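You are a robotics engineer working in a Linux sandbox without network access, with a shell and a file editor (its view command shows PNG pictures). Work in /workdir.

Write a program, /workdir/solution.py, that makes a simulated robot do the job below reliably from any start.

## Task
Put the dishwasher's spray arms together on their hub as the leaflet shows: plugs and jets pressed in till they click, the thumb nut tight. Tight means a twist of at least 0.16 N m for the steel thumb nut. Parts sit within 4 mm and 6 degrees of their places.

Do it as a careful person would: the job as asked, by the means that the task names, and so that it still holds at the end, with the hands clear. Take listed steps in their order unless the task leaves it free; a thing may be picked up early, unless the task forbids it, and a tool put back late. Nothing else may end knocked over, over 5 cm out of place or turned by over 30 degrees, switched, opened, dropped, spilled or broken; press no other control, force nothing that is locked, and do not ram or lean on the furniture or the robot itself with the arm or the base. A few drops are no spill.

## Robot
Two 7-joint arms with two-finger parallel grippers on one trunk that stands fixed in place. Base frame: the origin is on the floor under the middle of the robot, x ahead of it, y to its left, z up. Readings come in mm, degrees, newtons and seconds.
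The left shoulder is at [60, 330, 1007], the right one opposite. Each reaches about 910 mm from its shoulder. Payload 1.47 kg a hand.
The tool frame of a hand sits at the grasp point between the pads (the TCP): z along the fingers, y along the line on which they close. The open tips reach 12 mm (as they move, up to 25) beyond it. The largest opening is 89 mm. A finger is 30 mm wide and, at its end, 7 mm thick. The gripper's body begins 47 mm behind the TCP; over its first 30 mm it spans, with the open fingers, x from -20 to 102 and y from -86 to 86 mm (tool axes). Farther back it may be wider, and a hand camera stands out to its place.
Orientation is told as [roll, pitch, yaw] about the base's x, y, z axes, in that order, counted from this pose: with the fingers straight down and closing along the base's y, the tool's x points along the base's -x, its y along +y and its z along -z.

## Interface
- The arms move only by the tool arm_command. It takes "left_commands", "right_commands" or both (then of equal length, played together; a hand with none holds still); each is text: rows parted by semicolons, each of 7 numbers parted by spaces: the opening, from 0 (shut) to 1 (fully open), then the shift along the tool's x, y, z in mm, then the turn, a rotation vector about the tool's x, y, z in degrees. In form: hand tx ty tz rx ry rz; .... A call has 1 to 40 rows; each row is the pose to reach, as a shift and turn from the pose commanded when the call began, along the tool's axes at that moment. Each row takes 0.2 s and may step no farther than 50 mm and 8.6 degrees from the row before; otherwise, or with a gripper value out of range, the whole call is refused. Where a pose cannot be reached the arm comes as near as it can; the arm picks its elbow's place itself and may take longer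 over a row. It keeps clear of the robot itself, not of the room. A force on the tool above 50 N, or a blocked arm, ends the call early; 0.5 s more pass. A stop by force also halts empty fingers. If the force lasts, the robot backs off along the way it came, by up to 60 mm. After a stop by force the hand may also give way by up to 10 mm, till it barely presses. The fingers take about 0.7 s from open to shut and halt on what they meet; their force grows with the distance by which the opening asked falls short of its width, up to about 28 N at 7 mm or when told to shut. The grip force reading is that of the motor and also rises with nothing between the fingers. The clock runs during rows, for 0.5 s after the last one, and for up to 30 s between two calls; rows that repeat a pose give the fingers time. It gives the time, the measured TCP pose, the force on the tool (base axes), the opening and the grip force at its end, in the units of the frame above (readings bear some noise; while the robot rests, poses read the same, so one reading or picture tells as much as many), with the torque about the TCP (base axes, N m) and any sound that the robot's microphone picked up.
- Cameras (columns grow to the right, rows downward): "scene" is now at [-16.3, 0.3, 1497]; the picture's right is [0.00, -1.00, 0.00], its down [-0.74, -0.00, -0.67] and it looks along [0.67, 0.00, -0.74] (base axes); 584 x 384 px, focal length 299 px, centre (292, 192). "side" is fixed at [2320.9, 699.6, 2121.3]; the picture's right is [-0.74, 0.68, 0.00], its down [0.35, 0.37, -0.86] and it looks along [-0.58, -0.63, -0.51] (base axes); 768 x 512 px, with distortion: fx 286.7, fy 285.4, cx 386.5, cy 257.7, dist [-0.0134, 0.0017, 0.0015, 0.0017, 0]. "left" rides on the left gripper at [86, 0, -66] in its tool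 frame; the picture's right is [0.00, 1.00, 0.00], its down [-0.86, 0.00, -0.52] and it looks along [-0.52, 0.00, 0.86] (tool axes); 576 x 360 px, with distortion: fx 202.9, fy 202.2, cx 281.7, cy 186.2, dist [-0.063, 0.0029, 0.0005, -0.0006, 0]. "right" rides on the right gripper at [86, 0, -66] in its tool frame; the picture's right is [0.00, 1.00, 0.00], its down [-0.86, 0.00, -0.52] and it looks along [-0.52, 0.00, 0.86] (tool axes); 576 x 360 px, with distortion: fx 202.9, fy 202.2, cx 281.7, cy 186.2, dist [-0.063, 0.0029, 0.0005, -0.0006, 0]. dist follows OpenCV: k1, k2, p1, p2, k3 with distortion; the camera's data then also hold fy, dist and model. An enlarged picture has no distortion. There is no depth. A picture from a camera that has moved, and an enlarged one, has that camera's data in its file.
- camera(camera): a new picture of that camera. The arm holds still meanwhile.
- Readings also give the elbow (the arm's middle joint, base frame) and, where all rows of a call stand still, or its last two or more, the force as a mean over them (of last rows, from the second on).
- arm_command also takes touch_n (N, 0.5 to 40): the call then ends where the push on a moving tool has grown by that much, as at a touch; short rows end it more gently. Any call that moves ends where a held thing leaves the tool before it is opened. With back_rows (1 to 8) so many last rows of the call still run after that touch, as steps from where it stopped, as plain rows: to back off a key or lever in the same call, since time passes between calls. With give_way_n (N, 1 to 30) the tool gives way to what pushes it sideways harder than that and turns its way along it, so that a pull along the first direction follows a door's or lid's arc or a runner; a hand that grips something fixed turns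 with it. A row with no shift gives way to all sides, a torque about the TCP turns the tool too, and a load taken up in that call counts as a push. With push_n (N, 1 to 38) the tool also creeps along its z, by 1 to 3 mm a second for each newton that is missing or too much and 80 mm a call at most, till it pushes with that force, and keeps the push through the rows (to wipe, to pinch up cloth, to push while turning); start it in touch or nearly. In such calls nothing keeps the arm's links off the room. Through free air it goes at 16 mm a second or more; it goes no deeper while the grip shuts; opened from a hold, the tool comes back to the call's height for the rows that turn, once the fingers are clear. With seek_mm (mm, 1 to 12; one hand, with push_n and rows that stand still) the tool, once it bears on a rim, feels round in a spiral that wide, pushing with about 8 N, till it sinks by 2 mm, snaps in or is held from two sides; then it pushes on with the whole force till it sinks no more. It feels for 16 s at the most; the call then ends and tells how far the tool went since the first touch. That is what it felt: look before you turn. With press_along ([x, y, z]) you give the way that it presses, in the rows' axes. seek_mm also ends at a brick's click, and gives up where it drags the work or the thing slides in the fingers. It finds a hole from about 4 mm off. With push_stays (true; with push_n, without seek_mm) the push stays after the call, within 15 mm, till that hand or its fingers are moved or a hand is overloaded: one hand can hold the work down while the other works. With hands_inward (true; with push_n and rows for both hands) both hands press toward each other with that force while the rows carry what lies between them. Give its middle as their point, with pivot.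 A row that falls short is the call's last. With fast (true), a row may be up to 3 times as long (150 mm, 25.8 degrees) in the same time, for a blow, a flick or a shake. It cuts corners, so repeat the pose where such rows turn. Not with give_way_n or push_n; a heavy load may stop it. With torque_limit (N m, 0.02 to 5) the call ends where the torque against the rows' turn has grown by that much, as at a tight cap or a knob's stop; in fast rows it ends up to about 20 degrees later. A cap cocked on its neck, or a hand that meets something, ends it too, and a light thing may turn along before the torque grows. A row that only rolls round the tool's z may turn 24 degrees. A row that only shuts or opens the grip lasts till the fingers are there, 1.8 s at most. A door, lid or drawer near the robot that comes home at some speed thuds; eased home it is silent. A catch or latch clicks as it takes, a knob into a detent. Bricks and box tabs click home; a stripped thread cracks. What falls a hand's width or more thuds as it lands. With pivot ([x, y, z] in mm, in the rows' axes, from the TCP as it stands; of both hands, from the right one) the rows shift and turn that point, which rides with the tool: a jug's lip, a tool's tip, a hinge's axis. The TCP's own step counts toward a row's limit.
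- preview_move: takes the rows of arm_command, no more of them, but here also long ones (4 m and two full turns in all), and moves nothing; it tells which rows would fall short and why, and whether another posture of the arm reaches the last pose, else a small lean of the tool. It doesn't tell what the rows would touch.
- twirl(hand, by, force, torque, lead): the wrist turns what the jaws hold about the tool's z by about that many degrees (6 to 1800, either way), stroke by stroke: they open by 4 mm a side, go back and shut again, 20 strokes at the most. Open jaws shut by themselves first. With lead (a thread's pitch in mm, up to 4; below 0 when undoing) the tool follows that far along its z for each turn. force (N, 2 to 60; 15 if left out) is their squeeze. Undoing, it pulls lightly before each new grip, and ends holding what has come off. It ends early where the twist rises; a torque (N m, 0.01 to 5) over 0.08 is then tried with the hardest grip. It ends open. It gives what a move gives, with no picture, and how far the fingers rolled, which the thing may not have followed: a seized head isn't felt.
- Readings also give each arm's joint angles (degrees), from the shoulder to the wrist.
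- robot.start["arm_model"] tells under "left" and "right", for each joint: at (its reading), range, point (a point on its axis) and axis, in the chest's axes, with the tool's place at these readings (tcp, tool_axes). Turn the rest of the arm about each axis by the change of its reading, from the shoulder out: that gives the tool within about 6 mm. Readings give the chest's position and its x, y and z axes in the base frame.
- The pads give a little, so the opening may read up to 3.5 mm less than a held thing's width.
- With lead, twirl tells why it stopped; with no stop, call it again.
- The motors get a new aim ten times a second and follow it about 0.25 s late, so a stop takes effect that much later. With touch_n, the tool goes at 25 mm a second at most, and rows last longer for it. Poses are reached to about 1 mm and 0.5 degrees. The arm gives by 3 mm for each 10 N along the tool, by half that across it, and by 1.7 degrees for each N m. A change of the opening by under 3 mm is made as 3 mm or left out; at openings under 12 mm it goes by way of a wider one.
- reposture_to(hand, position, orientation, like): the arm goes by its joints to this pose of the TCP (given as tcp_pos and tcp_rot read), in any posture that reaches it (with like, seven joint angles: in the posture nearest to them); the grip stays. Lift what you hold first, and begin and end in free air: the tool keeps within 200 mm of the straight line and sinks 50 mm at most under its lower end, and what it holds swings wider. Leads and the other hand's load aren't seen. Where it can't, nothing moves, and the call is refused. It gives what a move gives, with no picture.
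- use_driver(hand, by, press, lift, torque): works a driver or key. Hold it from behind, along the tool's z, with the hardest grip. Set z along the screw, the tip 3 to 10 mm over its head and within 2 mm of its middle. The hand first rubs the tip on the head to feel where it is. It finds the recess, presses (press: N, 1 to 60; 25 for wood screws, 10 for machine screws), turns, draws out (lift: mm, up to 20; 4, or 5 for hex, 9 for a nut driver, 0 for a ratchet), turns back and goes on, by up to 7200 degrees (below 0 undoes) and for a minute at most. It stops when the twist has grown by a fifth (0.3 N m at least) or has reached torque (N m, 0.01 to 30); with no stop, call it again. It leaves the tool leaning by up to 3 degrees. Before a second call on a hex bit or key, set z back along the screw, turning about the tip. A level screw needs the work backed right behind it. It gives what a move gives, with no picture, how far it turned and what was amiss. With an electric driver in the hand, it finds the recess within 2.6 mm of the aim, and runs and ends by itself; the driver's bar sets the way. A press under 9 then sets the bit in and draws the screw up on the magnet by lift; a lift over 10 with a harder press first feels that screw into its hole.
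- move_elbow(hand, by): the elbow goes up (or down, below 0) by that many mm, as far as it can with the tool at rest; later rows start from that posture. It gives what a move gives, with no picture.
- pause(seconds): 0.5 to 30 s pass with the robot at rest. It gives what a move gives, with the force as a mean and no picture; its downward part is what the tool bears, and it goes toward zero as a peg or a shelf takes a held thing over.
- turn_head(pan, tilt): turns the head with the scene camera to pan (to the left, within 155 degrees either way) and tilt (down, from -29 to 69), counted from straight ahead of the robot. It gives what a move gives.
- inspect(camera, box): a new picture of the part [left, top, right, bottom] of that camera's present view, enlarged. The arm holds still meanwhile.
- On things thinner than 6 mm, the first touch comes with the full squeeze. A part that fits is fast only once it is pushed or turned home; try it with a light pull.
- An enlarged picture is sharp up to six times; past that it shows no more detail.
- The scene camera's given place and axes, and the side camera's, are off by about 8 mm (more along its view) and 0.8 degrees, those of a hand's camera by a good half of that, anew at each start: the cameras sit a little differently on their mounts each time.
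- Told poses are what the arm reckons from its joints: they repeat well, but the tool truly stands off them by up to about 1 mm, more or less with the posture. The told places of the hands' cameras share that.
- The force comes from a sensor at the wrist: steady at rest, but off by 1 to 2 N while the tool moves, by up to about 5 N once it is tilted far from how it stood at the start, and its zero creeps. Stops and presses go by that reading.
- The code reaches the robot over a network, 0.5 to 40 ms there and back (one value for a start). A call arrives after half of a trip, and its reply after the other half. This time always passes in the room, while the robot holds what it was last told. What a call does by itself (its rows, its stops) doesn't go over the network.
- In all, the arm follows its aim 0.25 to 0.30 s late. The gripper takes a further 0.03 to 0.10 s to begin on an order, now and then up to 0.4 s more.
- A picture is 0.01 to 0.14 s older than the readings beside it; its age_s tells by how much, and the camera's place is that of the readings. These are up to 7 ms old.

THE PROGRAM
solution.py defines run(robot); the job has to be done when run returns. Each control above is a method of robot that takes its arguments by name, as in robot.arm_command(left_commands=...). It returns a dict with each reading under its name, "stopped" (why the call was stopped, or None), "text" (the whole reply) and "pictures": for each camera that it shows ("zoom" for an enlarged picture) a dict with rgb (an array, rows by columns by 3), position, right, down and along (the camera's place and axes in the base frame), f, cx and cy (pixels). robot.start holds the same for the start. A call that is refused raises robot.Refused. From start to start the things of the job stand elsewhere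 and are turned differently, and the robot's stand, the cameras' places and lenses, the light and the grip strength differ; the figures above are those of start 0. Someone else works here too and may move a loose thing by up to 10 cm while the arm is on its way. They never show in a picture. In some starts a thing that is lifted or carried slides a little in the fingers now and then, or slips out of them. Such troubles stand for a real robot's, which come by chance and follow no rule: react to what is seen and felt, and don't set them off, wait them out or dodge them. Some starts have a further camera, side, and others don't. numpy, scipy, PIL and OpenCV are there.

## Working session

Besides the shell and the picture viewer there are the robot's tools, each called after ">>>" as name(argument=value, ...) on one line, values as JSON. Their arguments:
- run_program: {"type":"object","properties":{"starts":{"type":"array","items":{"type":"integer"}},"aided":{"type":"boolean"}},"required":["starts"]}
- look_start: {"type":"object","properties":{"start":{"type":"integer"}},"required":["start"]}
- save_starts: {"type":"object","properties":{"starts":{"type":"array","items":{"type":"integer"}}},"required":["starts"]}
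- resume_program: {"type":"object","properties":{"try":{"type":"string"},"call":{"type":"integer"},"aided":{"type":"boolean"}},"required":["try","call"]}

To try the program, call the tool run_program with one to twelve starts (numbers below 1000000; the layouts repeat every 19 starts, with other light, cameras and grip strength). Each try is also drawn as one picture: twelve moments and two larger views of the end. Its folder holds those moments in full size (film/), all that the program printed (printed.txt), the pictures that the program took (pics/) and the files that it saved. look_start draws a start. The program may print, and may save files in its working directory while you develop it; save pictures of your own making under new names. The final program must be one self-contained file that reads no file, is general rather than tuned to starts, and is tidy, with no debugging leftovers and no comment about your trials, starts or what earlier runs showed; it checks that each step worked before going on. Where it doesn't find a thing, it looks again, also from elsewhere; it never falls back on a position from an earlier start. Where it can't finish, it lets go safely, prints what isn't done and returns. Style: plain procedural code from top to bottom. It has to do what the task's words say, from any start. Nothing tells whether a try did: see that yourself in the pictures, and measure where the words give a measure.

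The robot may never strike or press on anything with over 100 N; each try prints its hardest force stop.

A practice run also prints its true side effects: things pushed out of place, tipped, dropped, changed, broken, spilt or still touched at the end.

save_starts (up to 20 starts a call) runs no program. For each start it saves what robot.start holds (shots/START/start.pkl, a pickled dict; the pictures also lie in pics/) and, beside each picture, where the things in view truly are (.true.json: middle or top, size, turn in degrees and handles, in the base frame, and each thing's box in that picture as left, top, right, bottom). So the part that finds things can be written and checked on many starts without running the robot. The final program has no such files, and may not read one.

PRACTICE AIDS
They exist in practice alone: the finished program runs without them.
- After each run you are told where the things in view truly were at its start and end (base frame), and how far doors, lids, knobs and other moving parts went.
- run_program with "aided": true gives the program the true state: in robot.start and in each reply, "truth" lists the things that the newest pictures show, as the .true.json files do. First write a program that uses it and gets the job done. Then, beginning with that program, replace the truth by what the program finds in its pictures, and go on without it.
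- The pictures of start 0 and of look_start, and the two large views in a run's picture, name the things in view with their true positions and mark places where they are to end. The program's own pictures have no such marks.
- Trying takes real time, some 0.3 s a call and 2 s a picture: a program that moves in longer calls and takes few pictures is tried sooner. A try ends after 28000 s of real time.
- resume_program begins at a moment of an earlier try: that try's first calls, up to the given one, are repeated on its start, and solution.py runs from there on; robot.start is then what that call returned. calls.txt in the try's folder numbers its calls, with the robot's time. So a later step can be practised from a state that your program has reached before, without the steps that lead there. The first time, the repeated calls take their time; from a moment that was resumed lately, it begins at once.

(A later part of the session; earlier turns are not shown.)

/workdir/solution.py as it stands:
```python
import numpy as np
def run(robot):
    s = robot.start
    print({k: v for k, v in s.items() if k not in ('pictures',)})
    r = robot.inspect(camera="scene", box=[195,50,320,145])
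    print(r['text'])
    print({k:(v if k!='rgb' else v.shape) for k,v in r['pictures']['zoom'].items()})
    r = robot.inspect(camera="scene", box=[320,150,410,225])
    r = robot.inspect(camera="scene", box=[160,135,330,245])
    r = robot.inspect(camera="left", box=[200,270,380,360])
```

```bash
cd /workdir; cat > /tmp/a.py <<'EOF'
import pickle, json, glob, numpy as np, cv2
ims=[]
for s in range(19):
    st=pickle.load(open(f'shots/{s}/start.pkl','rb'))
    T={}
    for f in glob.glob(f'shots/{s}/pics/*.true.json'):
        for t in json.load(open(f))['things']:
            T[(t['name'],tuple(t['centre']))]=t
    print('START',s, st['left_tcp_pos'],st['left_tcp_rot'], st['right_tcp_pos'],st['right_tcp_rot'], st.get('head pan, tilt'), st.get('chest position'), st['pictures']['scene']['f'], st['pictures']['left']['f'],  st['pictures']['scene']['position'],st['pictures']['scene']['rgb'].shape)
    o=''
    for k in sorted(T):
        t=T[k]
        if t['name'] in ('spray arm hub','jet tray','spray arm tray','thick wash arm','thin rinse arm','bearing ring'): o+=f"{t['name'][-8:]} {[int(x) for x in t['centre']]} {t['yaw']}; "
    print('    ',o, sorted(set(tuple(t['size']) for t in T.values()))==None, len(T))
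    im=st['pictures']['scene']['rgb']
    ims.append(cv2.resize(im,(584,384)))
    if s==5: print(st['text'])
ims.append(ims[0]*0)
for k in range(0,20,6):
    g=(ims+[ims[-1]]*4)[k:k+6]
    cv2.imwrite(f'/tmp/sc{k//6}.png', np.vstack([np.hstack(g[i:i+2]) for i in (0,2,4)])[:,:,::-1])
EOF
python3 /tmp/a.py
```

```text
START 0 [426.4, 179.9, 1024.8] [0.0, 0.0, 0.1] [438.0, -238.9, 1012.3] [0.0, 0.0, -0.1] [0.2, 48.0] [0.2, 0.0, 1006.9] 299.0 202.9 [-1.630e+01  3.000e-01  1.497e+03] (384, 584, 3)
     ing ring [600, -178, 750] -1.0; jet tray [695, -217, 747] -91.0;  arm hub [777, 122, 805] -91.0; arm tray [558, 142, 747] -91.0; wash arm [592, 141, 763] -91.0; inse arm [522, 143, 762] -91.0;  False 13
START 1 [383.9, 77.9, 1088.8] [0.0, 0.0, 0.0] [415.3, -204.5, 1083.3] [-0.2, -0.1, -0.1] [-2.2, 36.0] [-0.0, -0.1, 1006.9] 235.8 202.9 [  -6.2   -3.6 1516.1] (384, 584, 3)
     ing ring [539, -188, 750] -6.0; jet tray [629, -235, 747] -96.0;  arm hub [763, 133, 805] -91.0; arm tray [581, 192, 747] -91.0; wash arm [615, 192, 763] -91.0; inse arm [545, 193, 762] -91.0;  False 13
START 2 [480.3, 110.2, 989.4] [-0.2, 0.0, 0.1] [411.8, -211.2, 1068.9] [-0.1, 0.0, 0.0] [2.8, 47.4] [0.1, 0.0, 1006.9] 227.3 202.9 [ -15.7    4.2 1497.9] (384, 584, 3)
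     ing ring [549, -192, 750] 15.0; jet tray [650, -203, 747] -75.0;  arm hub [770, 124, 805] -95.0; arm tray [572, 227, 747] -92.0; wash arm [606, 225, 763] -92.0; inse arm [536, 228, 762] -92.0;  False 13
START 3 [427.2, 177.6, 998.9] [0.1, 0.0, 0.0] [457.7, -659.2, 1072.6] [0.0, 0.0, 0.0] [10.3, 46.9] [0.0, -0.1, 1006.8] 233.4 202.9 [ -16.4   15.5 1498.7] (384, 584, 3)
     ing ring [601, -70, 750] -7.0;  arm hub [761, 236, 805] -90.0; arm tray [572, 274, 747] -88.0; wash arm [606, 275, 763] -88.0; inse arm [536, 273, 762] -88.0;  False 12
START 4 [396.8, 237.9, 1086.7] [-0.1, -0.1, -0.1] [434.4, -160.3, 1015.9] [0.0, 0.0, 0.0] [19.4, 50.7] [-0.1, -0.0, 1007.0] 267.8 202.9 [ -23.7   27.5 1493.2] (384, 584, 3)
     ing ring [526, -57, 750] -2.0; jet tray [620, -97, 747] -92.0;  arm hub [765, 196, 805] -99.0; arm tray [563, 300, 747] -91.0; wash arm [597, 299, 763] -91.0; inse arm [527, 301, 762] -91.0;  False 13
START 5 [433.7, 162.0, 1042.0] [0.0, 0.0, 0.1] [466.3, -232.4, 988.1] [0.0, -0.1, -0.1] None [-0.1, -0.0, 1006.9] 229.4 202.9 [2131.7  748.1 2321.7] (384, 584, 3)
     ing ring [595, -185, 750] 0.0; jet tray [690, -222, 747] -90.0;  arm hub [768, 110, 805] -97.0; arm tray [572, 213, 747] -93.0; wash arm [606, 211, 763] -93.0; inse arm [536, 214, 762] -93.0;  False 13
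time_s: 0.0
left_tcp_pos: [433.7, 162.0, 1042.0]
left_tcp_rot: [0.0, 0.0, 0.1]
left_ft_force: [0.0, 0.0, 0.0]
left_torque: [0.0, 0.0, 0.0]
left_gripper_width: 88.8
left_gripper_force: 0.1
left_joint angles: [39.8, -13.9, -13.9, 118.7, -3.4, 74.9, -152.7]
left_elbow: [52.1, 353.1, 1304.1]
right_tcp_pos: [466.3, -232.4, 988.1]
right_tcp_rot: [0.0, -0.1, -0.1]
right_ft_force: [0.0, 0.0, 0.0]
right_torque: [0.0, 0.0, 0.0]
right_gripper_width: 88.8
right_gripper_force: 0.0
right_joint angles: [95.3, -37.1, -67.2, 122.7, -34.9, 76.4, -137.6]
right_elbow: [123.1, -485.0, 1252.9]
chest position: [-0.1, -0.0, 1006.9]
chest axes: [[1.0, 0.0, 0.0], [0.0, 1.0, 0.0], [0.0, 0.0, 1.0]]
START 6 [411.0, 212.5, 1090.8] [0.0, 0.0, 0.0] [422.2, -190.8, 1082.9] [-0.1, -0.1, -0.2] [5.7, 48.6] [0.0, 0.1, 1007.1] 219.4 202.9 [ -17.3    8.5 1496.2] (384, 584, 3)
     ing ring [553, -102, 750] -4.0; jet tray [645, -146, 747] -94.0;  arm hub [759, 129, 805] -87.0; arm tray [569, 242, 747] -92.0; wash arm [603, 240, 763] -92.0; inse arm [533, 243, 762] -92.0;  False 13
START 7 [426.5, 180.0, 1036.9] [0.0, 0.0, 0.0] [421.3, -192.1, 1035.6] [0.0, 0.0, 0.0] [2.8, 47.6] [0.0, -0.0, 1007.0] 222.9 202.9 [ -15.9    4.2 1497.7] (384, 584, 3)
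     ing ring [595, -177, 750] -3.0; jet tray [687, -220, 747] -93.0;  arm hub [758, 145, 805] -91.0; arm tray [572, 163, 747] -89.0; wash arm [606, 164, 763] -89.0; inse arm [536, 162, 762] -89.0;  False 13
START 8 [434.9, 158.0, 990.3] [0.0, 0.0, 0.0] [428.9, -174.2, 1041.1] [0.0, 0.0, 0.0] None [0.0, 0.0, 1007.1] 236.5 202.9 [2074.4  738.8 2247.7] (384, 584, 3)
     ing ring [535, -179, 750] 13.0; jet tray [636, -194, 747] -77.0;  arm hub [768, 130, 805] -92.0; arm tray [573, 183, 747] -86.0; wash arm [607, 185, 763] -86.0; inse arm [537, 181, 762] -86.0;  False 13
START 9 [456.7, 75.1, 1021.5] [0.0, 0.0, 0.0] [458.9, -380.0, 994.7] [-0.1, -0.1, 0.2] [-0.4, 47.2] [0.1, 0.1, 1007.2] 298.8 202.9 [-1.5400e+01 -6.0000e-01  1.4983e+03] (384, 584, 3)
     ing ring [527, -292, 750] 10.0; jet tray [627, -313, 747] -80.0;  arm hub [776, 40, 805] -94.0; arm tray [577, 78, 747] -86.0; wash arm [611, 80, 763] -86.0; inse arm [541, 75, 762] -86.0;  False 13
START 10 [444.6, 128.4, 1029.0] [0.0, 0.0, 0.1] [498.0, -330.3, 992.8] [0.0, 0.0, 0.0] [-4.5, 48.4] [-0.1, -0.2, 1006.8] 257.5 202.9 [ -16.9   -6.8 1496.5] (384, 584, 3)
     ing ring [554, -294, 750] 24.0; jet tray [656, -289, 747] -66.0;  arm hub [774, 89, 805] -83.0; arm tray [573, 104, 747] -90.0; wash arm [607, 103, 763] -90.0; inse arm [537, 104, 762] -90.0;  False 13
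START 11 [382.3, 84.2, 1092.5] [0.0, 0.0, 0.0] [481.8, -226.1, 1003.0] [-0.1, -0.1, -0.1] [3.3, 47.5] [-0.0, 0.1, 1007.0] 258.1 202.9 [ -10.9    5.3 1492.4] (384, 584, 3)
     ing ring [577, -181, 750] -10.0; jet tray [664, -234, 747] -100.0;  arm hub [773, 129, 805] -94.0; arm tray [571, 158, 747] -90.0; wash arm [605, 157, 763] -90.0; inse arm [535, 158, 762] -90.0;  False 13
START 12 [478.6, 192.4, 985.9] [0.0, 0.0, 0.0] [426.5, -179.2, 1041.3] [0.0, 0.0, 0.0] [3.7, 47.6] [-0.0, 0.1, 1007.0] 256.4 202.9 [ -16.     5.6 1497.6] (384, 584, 3)
     ing ring [567, -200, 750] 16.0; jet tray [668, -210, 747] -74.0;  arm hub [771, 193, 805] -99.0; arm tray [568, 226, 747] -93.0; wash arm [602, 224, 763] -93.0; inse arm [532, 228, 762] -93.0;  False 13
START 13 [434.1, 162.1, 1063.2] [0.0, 0.0, 0.0] [530.1, -238.3, 998.1] [0.0, -0.1, 0.0] [6.4, 47.2] [-0.1, 0.0, 1007.1] 220.5 202.9 [ -15.9    9.6 1498.2] (384, 584, 3)
     ing ring [597, -190, 750] -6.0; jet tray [687, -237, 747] -96.0;  arm hub [765, 189, 805] -93.0; arm tray [565, 198, 747] -88.0; wash arm [599, 200, 763] -88.0; inse arm [529, 197, 762] -88.0;  False 13
START 14 [379.1, 99.8, 1066.5] [-0.1, -0.1, 0.0] [416.1, -203.0, 1093.0] [0.0, 0.0, 0.0] [0.5, 48.2] [-0.1, 0.1, 1007.1] 224.6 202.9 [-1.6400e+01  7.0000e-01  1.4967e+03] (384, 584, 3)
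     ing ring [541, -209, 750] 6.0; jet tray [640, -236, 747] -84.0;  arm hub [755, 61, 805] -92.0; arm tray [561, 143, 747] -91.0; wash arm [595, 142, 763] -91.0; inse arm [525, 144, 762] -91.0;  False 13
START 15 [426.6, 179.3, 1029.4] [0.0, -0.1, 0.0] [424.0, -184.7, 1007.4] [0.0, 0.0, 0.0] [3.9, 47.9] [-0.0, -0.0, 1006.9] 244.0 202.9 [ -16.3    5.9 1497.2] (384, 584, 3)
     ing ring [596, -144, 750] 1.0; jet tray [692, -180, 747] -89.0;  arm hub [764, 112, 805] -95.0; arm tray [568, 233, 747] -87.0; wash arm [602, 234, 763] -87.0; inse arm [532, 231, 762] -87.0;  False 13
START 16 [435.6, 157.1, 1063.1] [0.0, 0.0, 0.0] [412.9, -209.3, 1065.0] [0.0, -0.1, 0.0] None [0.0, -0.1, 1007.0] 225.2 202.9 [2245.   729.1 2122.5] (384, 584, 3)
     ing ring [580, -202, 750] 0.0; jet tray [675, -238, 747] -90.0;  arm hub [765, 197, 805] -94.0; arm tray [572, 161, 747] -90.0; wash arm [606, 161, 763] -90.0; inse arm [536, 161, 762] -90.0;  False 13
START 17 [450.2, 108.0, 1018.2] [0.0, 0.0, 0.0] [405.6, -222.4, 1062.0] [0.0, 0.0, 0.0] [7.5, 47.8] [-0.1, 0.0, 1006.9] 293.2 202.9 [ -16.8   11.2 1497.3] (384, 584, 3)
     ing ring [551, -183, 750] 1.0; jet tray [646, -219, 747] -89.0;  arm hub [763, 179, 805] -94.0; arm tray [567, 185, 747] -93.0; wash arm [601, 184, 763] -93.0; inse arm [531, 187, 762] -93.0;  False 13
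START 18 [423.3, 187.4, 1019.6] [0.0, 0.0, 0.0] [334.8, -621.7, 1055.6] [0.1, 0.0, 0.0] None [-0.1, 0.1, 1006.8] 306.2 202.9 [-587.2  705.8 2335.2] (384, 584, 3)
     ing ring [604, -180, 750] -2.0;  arm hub [768, 185, 805] -98.0; arm tray [566, 191, 747] -93.0; wash arm [600, 190, 763] -93.0; inse arm [530, 193, 762] -93.0;  False 12
```

View /tmp/sc0.png

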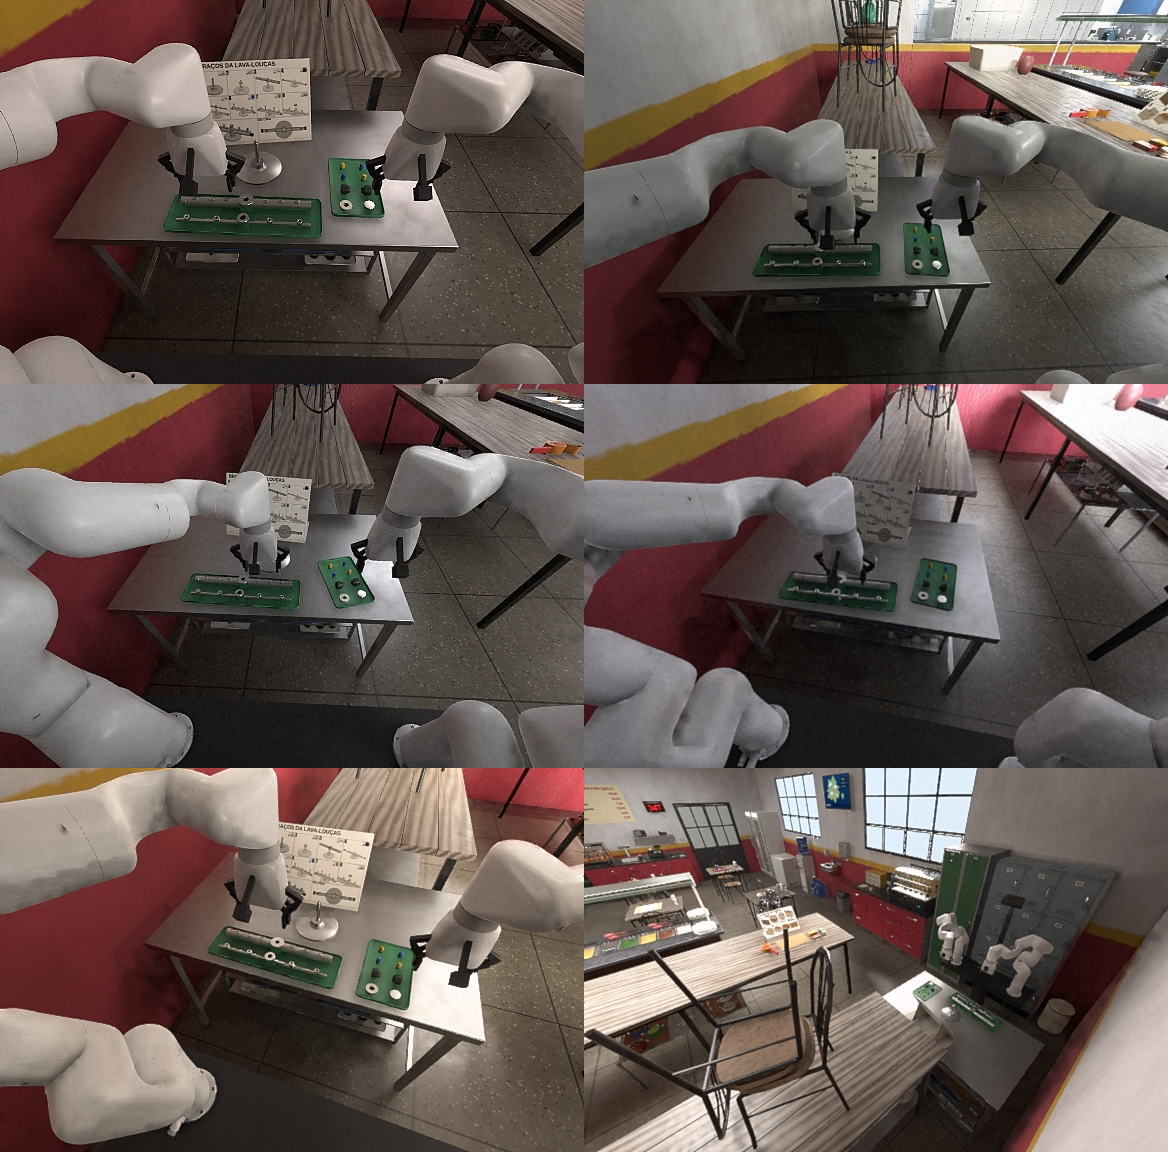

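View /tmp/sc1.png

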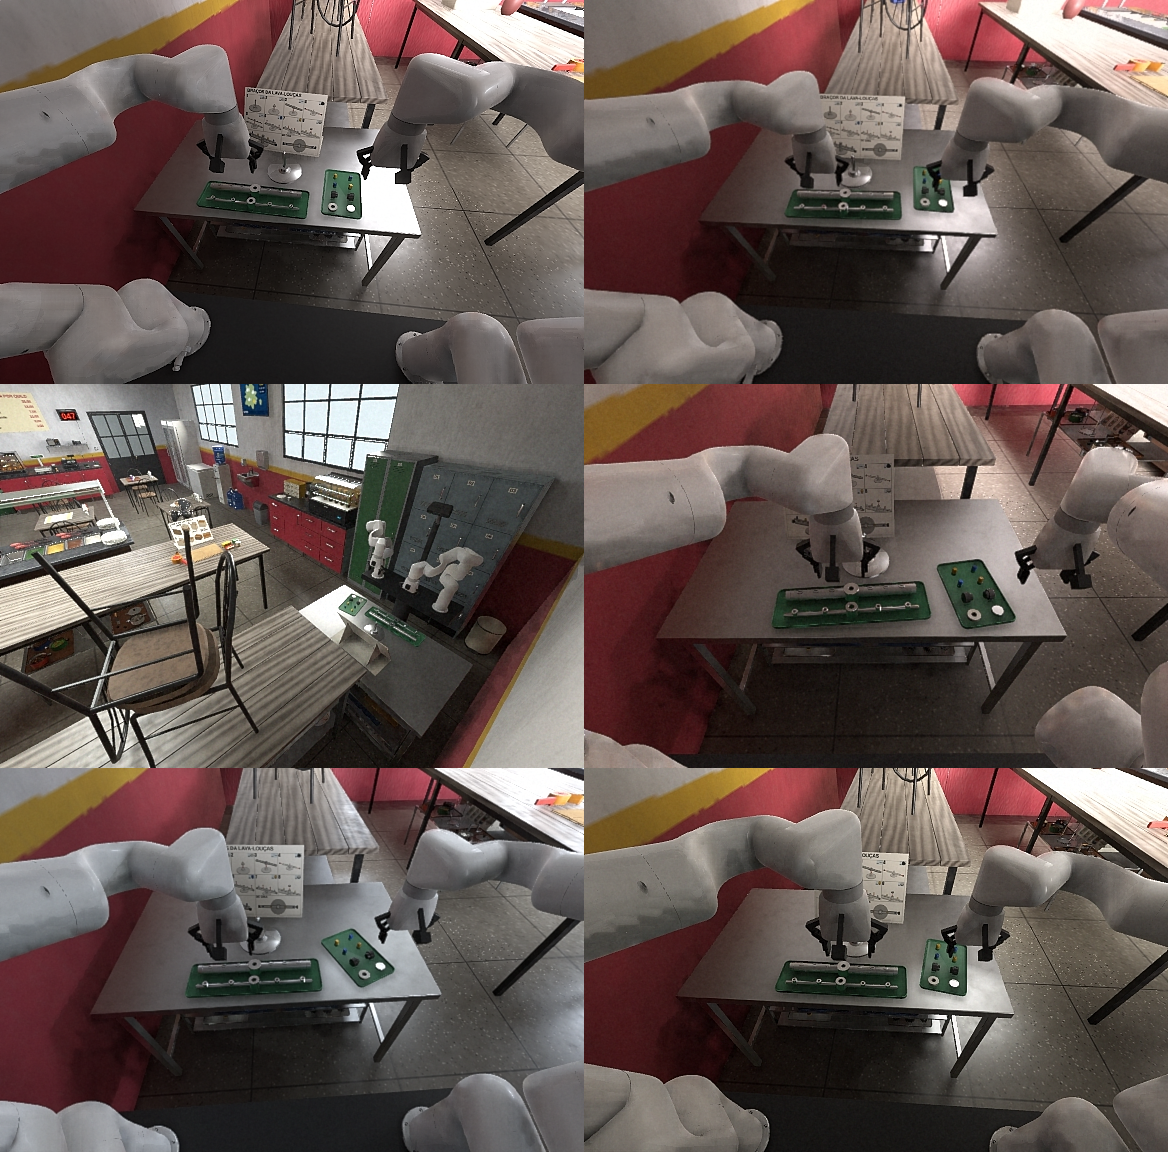

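View /tmp/sc2.png

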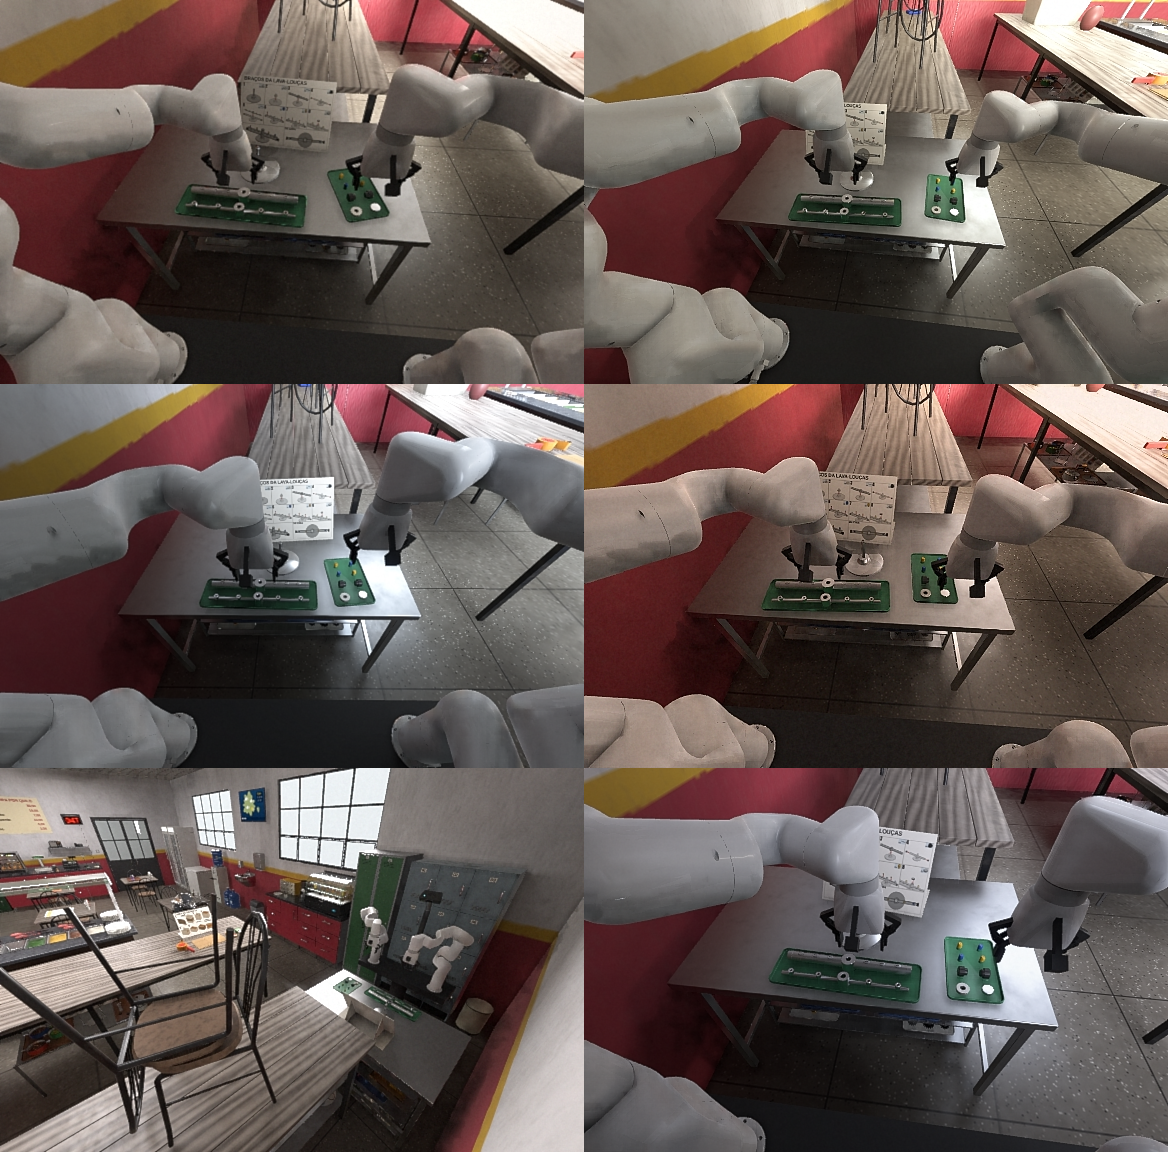

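```bash
mkdir -p /workdir/dev; cd /workdir; cat > dev/base0.py <<'EOF'
import numpy as np, cv2, pickle
from scipy.spatial.transform import Rotation as Rot
R0 = np.diag([-1.0, 1.0, -1.0])
def Rx(a): return Rot.from_euler('x', a, degrees=True).as_matrix()
def Ry(a): return Rot.from_euler('y', a, degrees=True).as_matrix()
def Rz(a): return Rot.from_euler('z', a, degrees=True).as_matrix()
def ori(az=0, tilt=0, spin=180):
    """fingers point down, leaning by tilt toward azimuth az; spin about tool axis (180: camera on far/top side)"""
    return Rz(az) @ Ry(-tilt) @ Rz(spin) @ R0
S = {}
def init(robot):
    S['robot']=robot; S['r']=robot.start; S['open']={h:robot.start[h+'_gripper_width']/88.8 for h in('left','right')}
    for h in S['open']: S['open'][h]=min(1,S['open'][h])
def pose(h):
    r=S['r']; return np.array(r[h+'_tcp_pos'],float), Rot.from_euler('xyz', r[h+'_tcp_rot'], degrees=True).as_matrix()@R0
def brief(h):
    r=S['r']
    return f"t={r['time_s']} {h} p={r[h+'_tcp_pos']} r={r[h+'_tcp_rot']} F={r[h+'_ft_force']} T={r[h+'_torque']} w={r[h+'_gripper_width']} g={r[h+'_gripper_force']} q={r[h+'_joint angles']} stop={r['stopped']}"
def extra():
    return ' | '.join(l for l in S['r']['text'].split('\n') if not l.startswith(('left_','right_','time_s','chest','head pan')))
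def rows_to(h,p,R,op=None,step=30,turn=8,hold=0):
    p0,Rc=pose(h)
    if R is None: R=Rc
    if op is not None: S['open'][h]=op
    d=Rc.T@(np.array(p,float)-p0); w=Rot.from_matrix(Rc.T@R).as_rotvec(degrees=True)
    n=max(1,int(np.ceil(max(np.linalg.norm(d)/step,np.linalg.norm(w)/turn))))
    return [[S['open'][h],*(d*k/n),*(w*k/n)] for k in list(range(1,n+1))+[n]*hold]
def txt(rows): return '; '.join(' '.join(f'{v:.3f}' for v in r) for r in rows)
def cmd(h,rows,**kw):
    S['r']=S['robot'].arm_command(**{h+'_commands':txt(rows)},**kw)
    print(brief(h),extra()); return S['r']
def move(h,p,R=None,op=None,step=30,turn=8,hold=0,**kw):
    return cmd(h,rows_to(h,p,R,op,step,turn,hold),**kw)
def rel(h,d,**kw): return move(h,pose(h)[0]+np.array(d,float),**kw)
def grip(h,op,n=1):
    S['open'][h]=op; return cmd(h,[[op,0,0,0,0,0,0]]*n)
def truth(name):
    return [t for t in S['robot'].start['truth'] if t['name']==name]
def project(pic,P):
    d=np.array(P,float)-pic['position']
    x,y,z=d@pic['right'],d@pic['down'],d@pic['along']
    return np.array([pic['cx']+pic['f']*x/z,pic['cy']+pic.get('fy',pic['f'])*y/z]),z
CAM=np.array([86,0,-66.]); CA=np.array([[0,1,0],[-0.8564,0,-0.5164],[-0.5164,0,0.8564]])
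def zoom(h,P,half):
    p,R=pose(h); c=p+R@CAM; v=CA@R.T@(np.array(P,float)-c)
    x,y=v[:2]/v[2]; r2=x*x+y*y; k=1-0.063*r2+0.0029*r2*r2
    u,w=281.7+202.9*x*k,186.2+202.2*y*k
    a=max(48,half*203/v[2]); b=a*360/576
    u=np.clip(u,a,576-a); w=np.clip(w,b,360-b)
    r=S['robot'].inspect(camera=h,box=[int(u-a),int(w-b),int(u+a),int(w+b)])
    return r['pictures']['zoom']
def look_from(h,P,dist,R,**kw):
    """put camera so that P is on its axis at dist"""
    c=np.array(P,float)-dist*(R@CA[2]); return move(h,c-R@CAM,R,**kw)
EOF
cat > dev/e1.py <<'EOF'
def run(robot):
    init(robot)
    hub=np.array(truth('spray arm hub')[0]['centre']); th=np.array(truth('thick wash arm')[0]['centre']); tn=np.array(truth('thin rinse arm')[0]['centre'])
    jt=np.array(truth('jet tray')[0]['centre'])
    # side views with the camera on the near side
    move('left',[560,122,930],ori(0,15,0))
    robot.camera(camera='left')
    zoom('left',[777,122,810],130); zoom('left',[777,122,860],20); zoom('left',[777,122,775],60)
    move('right',[560,-215,860],ori(0,10,0))
    robot.camera(camera='right')
    zoom('right',[600,-215,750],75);zoom('right',[661,-215,760],75);zoom('right',[725,-215,760],60)
    move('right',[500,-215,950],ori(0,0,0))
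    move('right',[500,-215,950],ori(0,0,-90)); move('right',[500,-215,950],ori(0,0,180))
    move('right',[640,-215,880],ori(0,31,180))
    robot.camera(camera='right')
    zoom('right',[630,-215,750],100);zoom('right',[750,-215,760],80)
    move('left',[500,140,950],ori(0,0,0))
    move('left',[500,140,950],ori(0,0,-90)); move('left',[500,140,950],ori(0,0,180))
    move('left',[560,140,900],ori(0,31,180))
    robot.camera(camera='left')
    zoom('left',[557,140,780],100);zoom('left',[557,280,780],100)
    move('left',[740,122,960],ori(0,31,180))
    robot.camera(camera='left')
    zoom('left',[777,122,800],140)
    robot.camera(camera='side'); robot.inspect(camera='side',box=[430,260,580,380])
EOF
cat dev/base0.py dev/e1.py > solution.py
cat > dev/mont.py <<'EOF'
import sys,cv2,numpy as np
out=sys.argv[1]; cols=int(sys.argv[2]); W=int(sys.argv[3]); fs=sys.argv[4:]
ims=[]
for f in fs:
    im=cv2.imread(f); H=int(W*360/576); s=min(W/im.shape[1],H/im.shape[0]); im=cv2.resize(im,None,fx=s,fy=s,interpolation=cv2.INTER_AREA)
    c=np.zeros((H,W,3),np.uint8); c[:min(H,im.shape[0]),:min(W,im.shape[1])]=im[:H,:W]
    p=f.split('/'); cv2.putText(c,(p[-3][-10:]+' ' if len(p)>2 and 'start' in p[-3] else '')+p[-1][:-4],(3,12),0,0.4,(0,255,255),1); ims.append(c)
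while len(ims)%cols: ims.append(ims[0]*0)
cv2.imwrite(out,np.vstack([np.hstack(ims[i:i+cols]) for i in range(0,len(ims),cols)]))
EOF
```

```text
(no output)
```

>>> run_program(starts=[0], aided=true)

```text
start 0: the program ran to its end; ended at 21 s after 29 calls; force stops 0; side effects: none; picture: runs/003_start0/film.png
truly, at the start (base frame, mm): spray arm hub middle [777.0, 122.0, 805.0], turned -91.0 degrees; bearing ring middle [600.0, -178.0, 750.0], turned -1.0 degrees; thick wash arm middle [592.0, 141.0, 763.0], turned -91.0 degrees; thin rinse arm middle [522.0, 143.0, 762.0], turned -91.0 degrees; end plug middle [662.0, -181.0, 761.0], turned -1.0 degrees; end plug middle [661.0, -250.0, 761.0], turned 179.0 degrees; blue rinse jet middle [725.0, -182.0, 758.0], turned -1.0 degrees; blue rinse jet middle [779.0, -254.0, 758.0], turned -1.0 degrees; yellow rinse jet middle [724.0, -252.0, 758.0], turned -1.0 degrees; yellow rinse jet middle [780.0, -184.0, 758.0], turned -1.0 degrees; steel thumb nut middle [599.0, -252.0, 753.0], turned -1.0 degrees; spray arm tray middle [558.0, 142.0, 747.0], turned -91.0 degrees; jet tray middle [695.0, -217.0, 747.0], turned -91.0 degrees
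truly, at the end (base frame, mm): spray arm hub middle [777.0, 122.0, 805.0], turned -91.0 degrees; bearing ring middle [600.0, -178.0, 750.0], turned -1.0 degrees; thick wash arm middle [592.0, 141.0, 763.0], turned -91.0 degrees; thin rinse arm middle [522.0, 143.0, 762.0], turned -91.0 degrees; end plug middle [662.0, -181.0, 761.0], turned -1.0 degrees; end plug middle [661.0, -250.0, 761.0], turned 179.0 degrees; blue rinse jet middle [725.0, -182.0, 758.0], turned -1.0 degrees; blue rinse jet middle [779.0, -254.0, 758.0], turned -1.0 degrees; yellow rinse jet middle [724.0, -252.0, 758.0], turned -1.0 degrees; yellow rinse jet middle [780.0, -184.0, 758.0], turned -1.0 degrees; steel thumb nut middle [599.0, -252.0, 753.0], turned -1.0 degrees; jet tray middle [695.0, -217.0, 747.0], turned -91.0 degrees; spray arm tray middle [558.0, 142.0, 747.0], turned -91.0 degrees
f: [330.0, -50.0]
t=8.2 right p=[500.8, -215.0, 949.8] r=[-0.5, -0.1, -89.7] F=[0.0, -0.1, -0.2] T=[0.02, 0.0, -0.01] w=88.8 g=0.0 q=[104.1, -17.8, -83.7, 120.5, -19.8, 63.5, -60.3] stop=None right joints allow a turn about the tool's z of: [240.0, -140.0]
t=11.2 right p=[499.8, -214.5, 949.6] r=[-0.1, 0.1, 179.7] F=[-0.2, -0.1, 0.1] T=[0.02, -0.03, 0.01] w=88.8 g=0.1 q=[86.5, -5.6, -70.2, 122.0, -6.0, 59.9, 19.6] stop=None right joints allow a turn about the tool's z of: [150.0, -230.0]
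t=12.9 right p=[640.1, -214.4, 880.6] r=[0.1, 31.0, -179.8] F=[-0.2, -0.2, 0.3] T=[0.04, -0.03, 0.06] w=88.8 g=0.1 q=[59.3, 22.8, -45.4, 124.6, 31.8, 10.7, -9.5] stop=None right joints allow a turn about the tool's z of: [210.0, -230.0]
t=14.2 left p=[500.5, 140.0, 949.9] r=[-0.2, -0.3, -0.1] F=[0.0, -0.2, 0.0] T=[0.03, 0.0, 0.01] w=88.8 g=0.1 q=[36.5, 2.7, -13.4, 116.9, 0.8, 60.2, -157.4] stop=None left joints allow a turn about the tool's z of: [10.0, -330.0]
t=18.6 left p=[500.1, 140.2, 949.0] r=[-0.2, -0.1, -69.3] F=[0.4, 0.2, 0.1] T=[-0.04, 0.05, 0.02] w=88.8 g=0.1 q=[-33.2, 99.2, 125.4, 109.2, -87.2, 126.2, -175.3] stop=None left hand out of reach, approached as far as the arm can: row 10 (row 10: joint 7 at its end (1 is at the shoulder); short by 0.0 mm and 6.0 degrees) | left joints allow a turn about the tool's z of: [0.0, -350.0]
t=19.4 left p=[499.8, 140.4, 949.3] r=[0.0, 0.2, -69.2] F=[0.0, -0.1, -0.1] T=[0.01, -0.01, 0.01] w=88.8 g=0.1 q=[-33.2, 99.0, 125.3, 109.1, -87.2, 126.3, -175.1] stop=None left hand out of reach, approached as far as the arm can: row 1 (row 1: joint 7 at its end (1 is at the shoulder); short by 0.0 mm and 8.0 degrees) | left joints allow a turn about the tool's z of: [0.0, -350.0]
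t=20.1 left p=[499.8, 140.3, 949.4] r=[0.0, 0.2, -69.2] F=[0.0, 0.0, -0.1] T=[-0.01, -0.01, 0.01] w=88.8 g=0.1 q=[-33.2, 99.0, 125.3, 109.2, -87.1, 126.3, -175.1] stop=None left hand out of reach, approached as far as the arm can: row 1 (row 1: joint 7 at its end (1 is at the shoulder); short by 5.0 mm and 8.0 degrees) | left joints allow a turn about the tool's z of: [0.0, -350.0]
t=21.0 left p=[499.8, 140.3, 949.3] r=[0.0, 0.2, -69.2] F=[0.0, -0.1, 0.0] T=[0.0, -0.01, 0.01] w=88.8 g=0.1 q=[-33.2, 99.0, 125.3, 109.2, -87.1, 126.3, -175.1] stop=None left hand out of reach, approached as far as the arm can: row 1 (row 1: joint 7 at its end (1 is at the shoulder); short by 16.0 mm and 8.0 degrees) | left joints allow a turn about the tool's z of: [0.0, -350.0]
```

```bash
cd /workdir; ls runs/003_start0/pics/*.png | tr '\n' ' '; cd runs/003_start0/pics; python3 /workdir/dev/mont.py /tmp/m.png 2 576 $(ls *.png | grep -v ^000 | head -8); python3 /workdir/dev/mont.py /tmp/m2.png 2 576 $(ls *.png | grep -v ^000 | tail -n +9 | head -10)
```

```text
runs/003_start0/pics/000_left.png runs/003_start0/pics/000_right.png runs/003_start0/pics/000_scene.png runs/003_start0/pics/000_side.png runs/003_start0/pics/002_left.png runs/003_start0/pics/003_zoom.png runs/003_start0/pics/004_zoom.png runs/003_start0/pics/005_zoom.png runs/003_start0/pics/007_right.png runs/003_start0/pics/008_zoom.png runs/003_start0/pics/009_zoom.png runs/003_start0/pics/010_zoom.png runs/003_start0/pics/017_right.png runs/003_start0/pics/018_zoom.png runs/003_start0/pics/019_zoom.png runs/003_start0/pics/025_left.png runs/003_start0/pics/026_zoom.png runs/003_start0/pics/027_zoom.png runs/003_start0/pics/029_left.png runs/003_start0/pics/030_zoom.png runs/003_start0/pics/031_side.png runs/003_start0/pics/032_zoom.png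 
```

View /tmp/m.png

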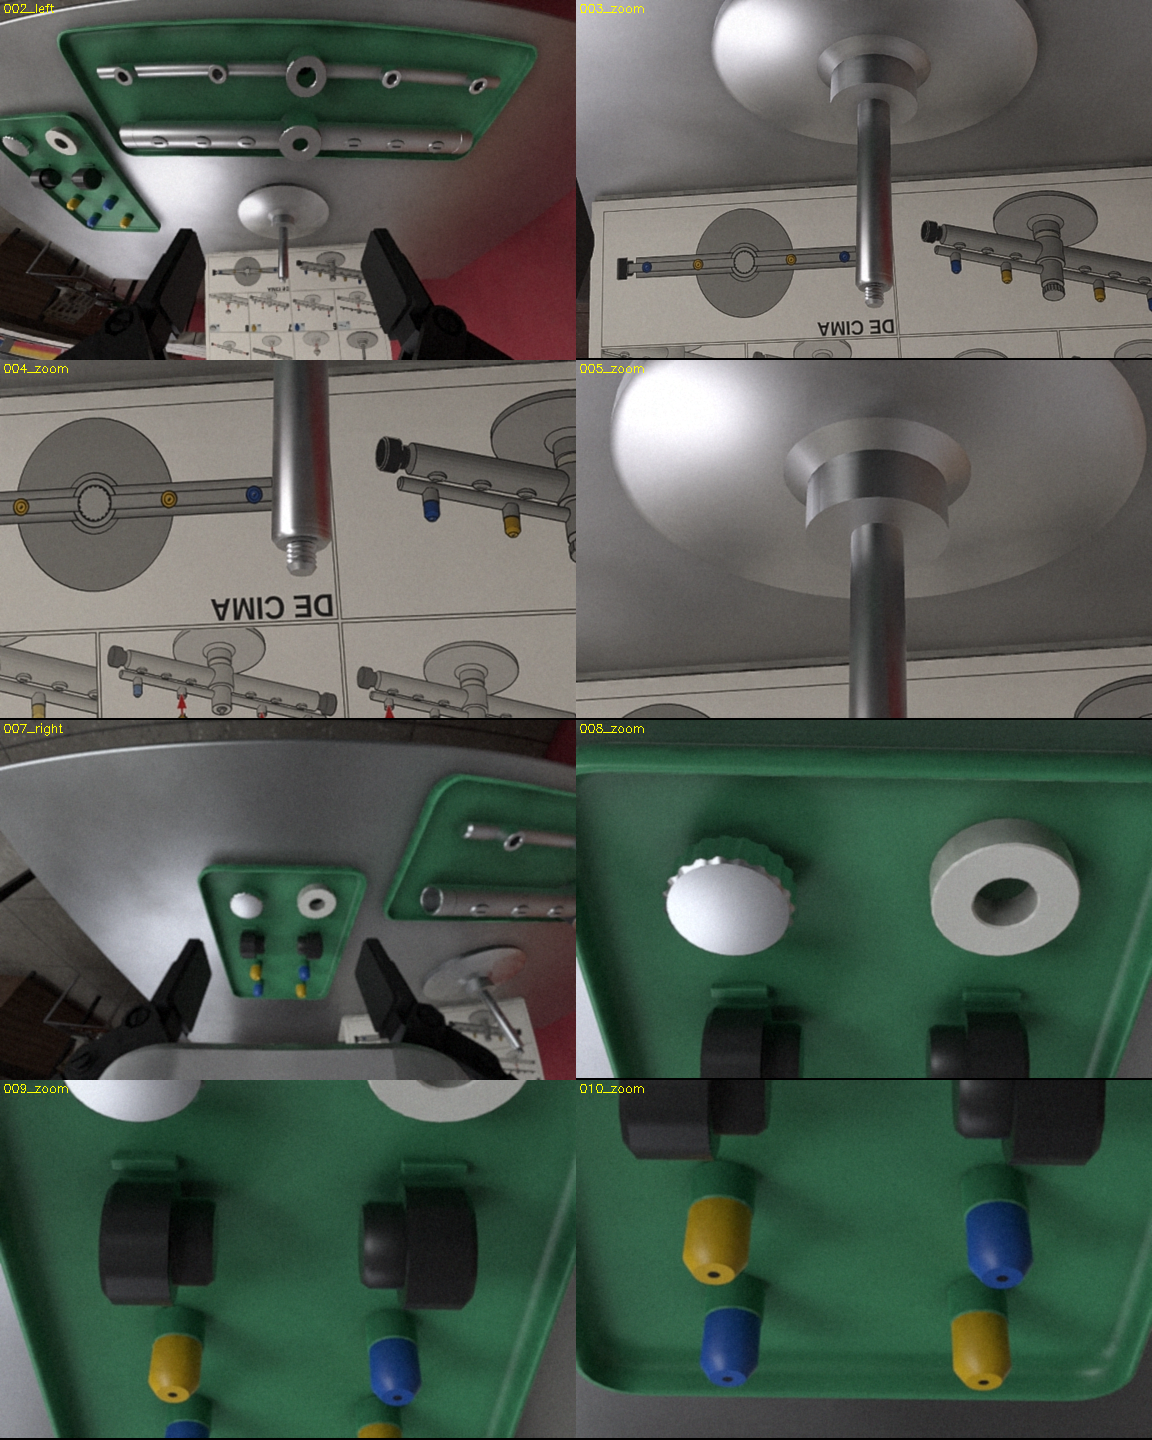

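View /tmp/m2.png

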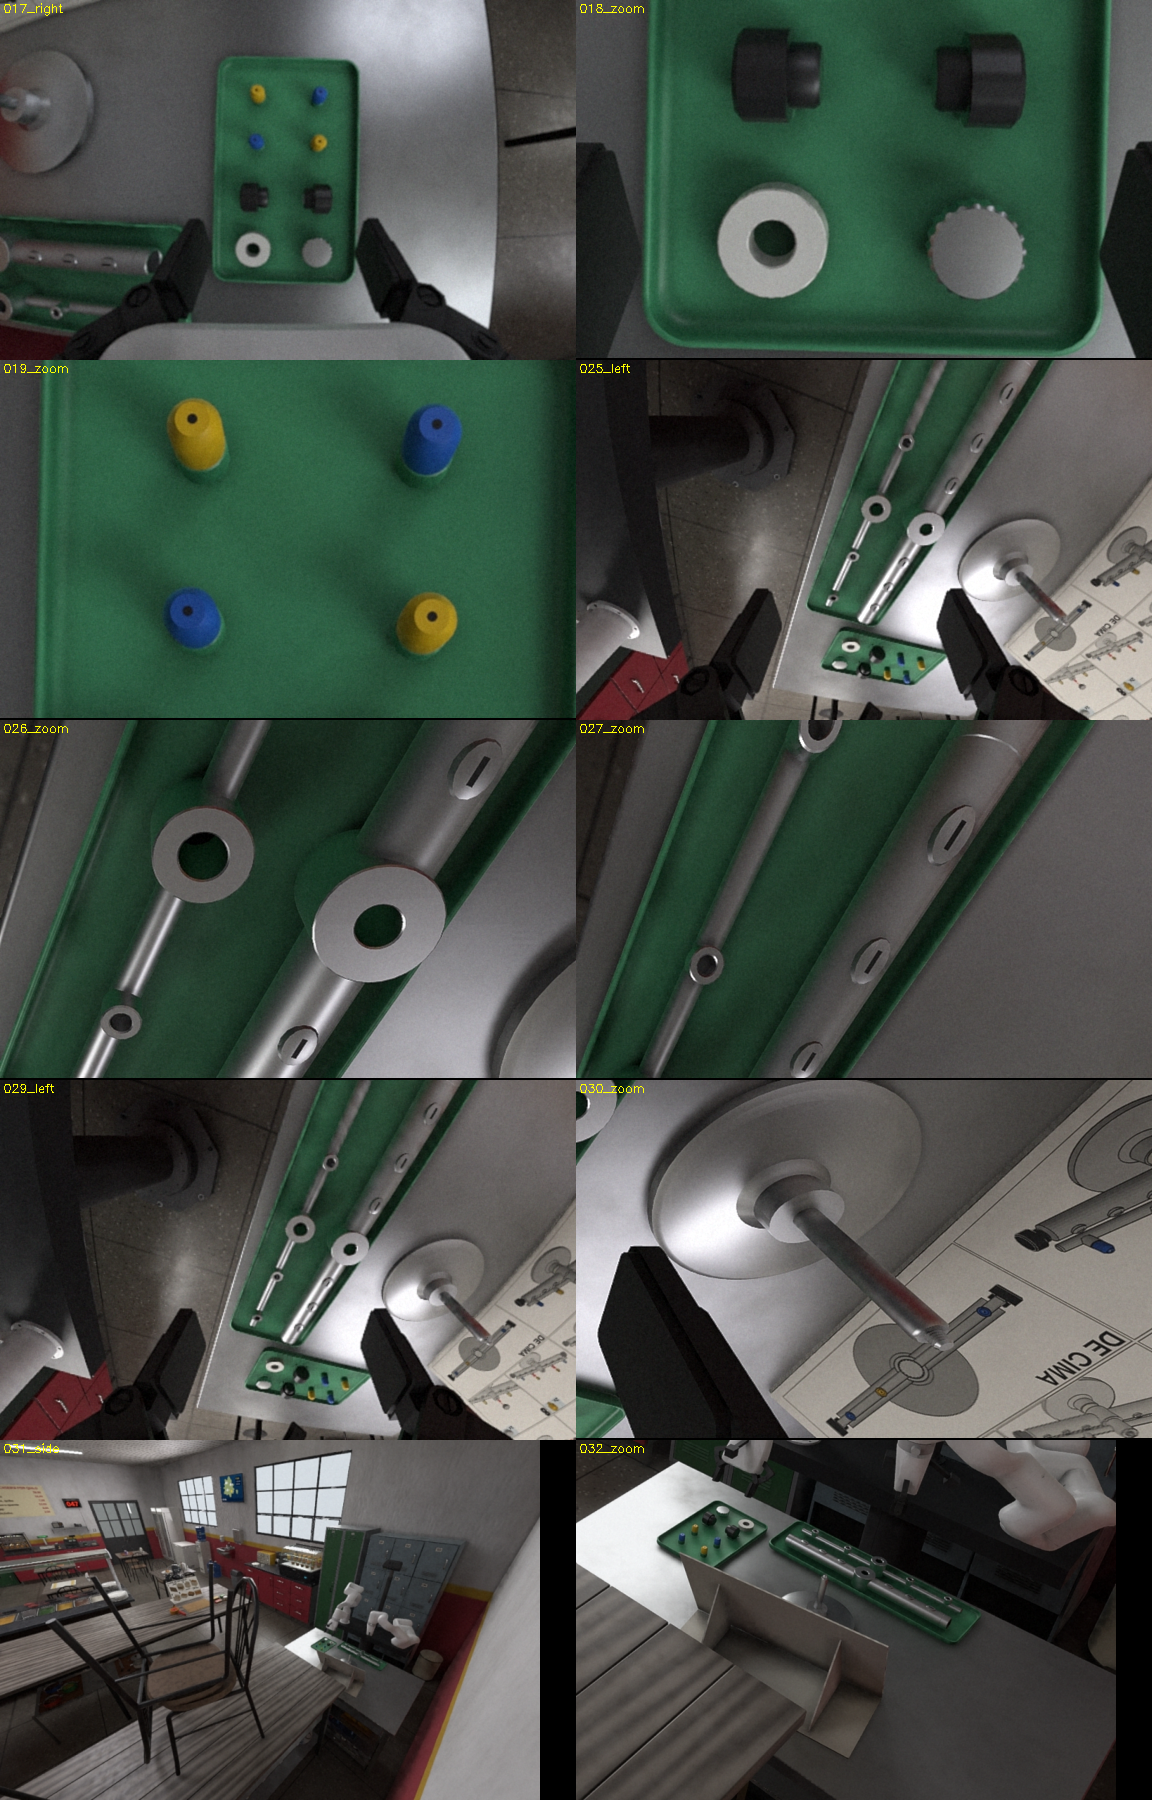

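```bash
cd /workdir; cat > dev/e2.py <<'EOF'
def run(robot):
    init(robot)
    hub=np.array(truth('spray arm hub')[0]['centre'])
    move('left',[500,140,1000],ori(0,0,90)); move('left',[560,140,1000],ori(0,10,180))
    az=np.degrees(np.arctan2(hub[1]-330,hub[0]-60))
    R=ori(az,35,180)
    P=np.array([hub[0],hub[1],835.]); z=R[:,2]
    move('left',P-z*110,R,op=0.6); move('left',P-z*110,R)
    robot.camera(camera='left'); zoom('left',hub,120)
    move('left',P-z*10,R,step=15);move('left',P-z*10,R)
    grip('left',0,2)
    robot.camera(camera='left')
    S['r']=robot.pause(seconds=0.5); print(brief('left'))
    rel('left',[0,0,15],step=3,touch_n=25,hold=2)
    S['r']=robot.pause(seconds=0.5); print(brief('left'))
    robot.inspect(camera="scene", box=[200,110,320,200])
    rel('left',[0,80,0],step=10,touch_n=20)
    rel('left',[0,0,-17],step=3,touch_n=15)
    grip('left',0.6,2)
    move('left',pose('left')[0]-z*110,R)
    robot.camera(camera='left')
EOF
cat dev/base0.py dev/e2.py > solution.py
```

```text
(no output)
```

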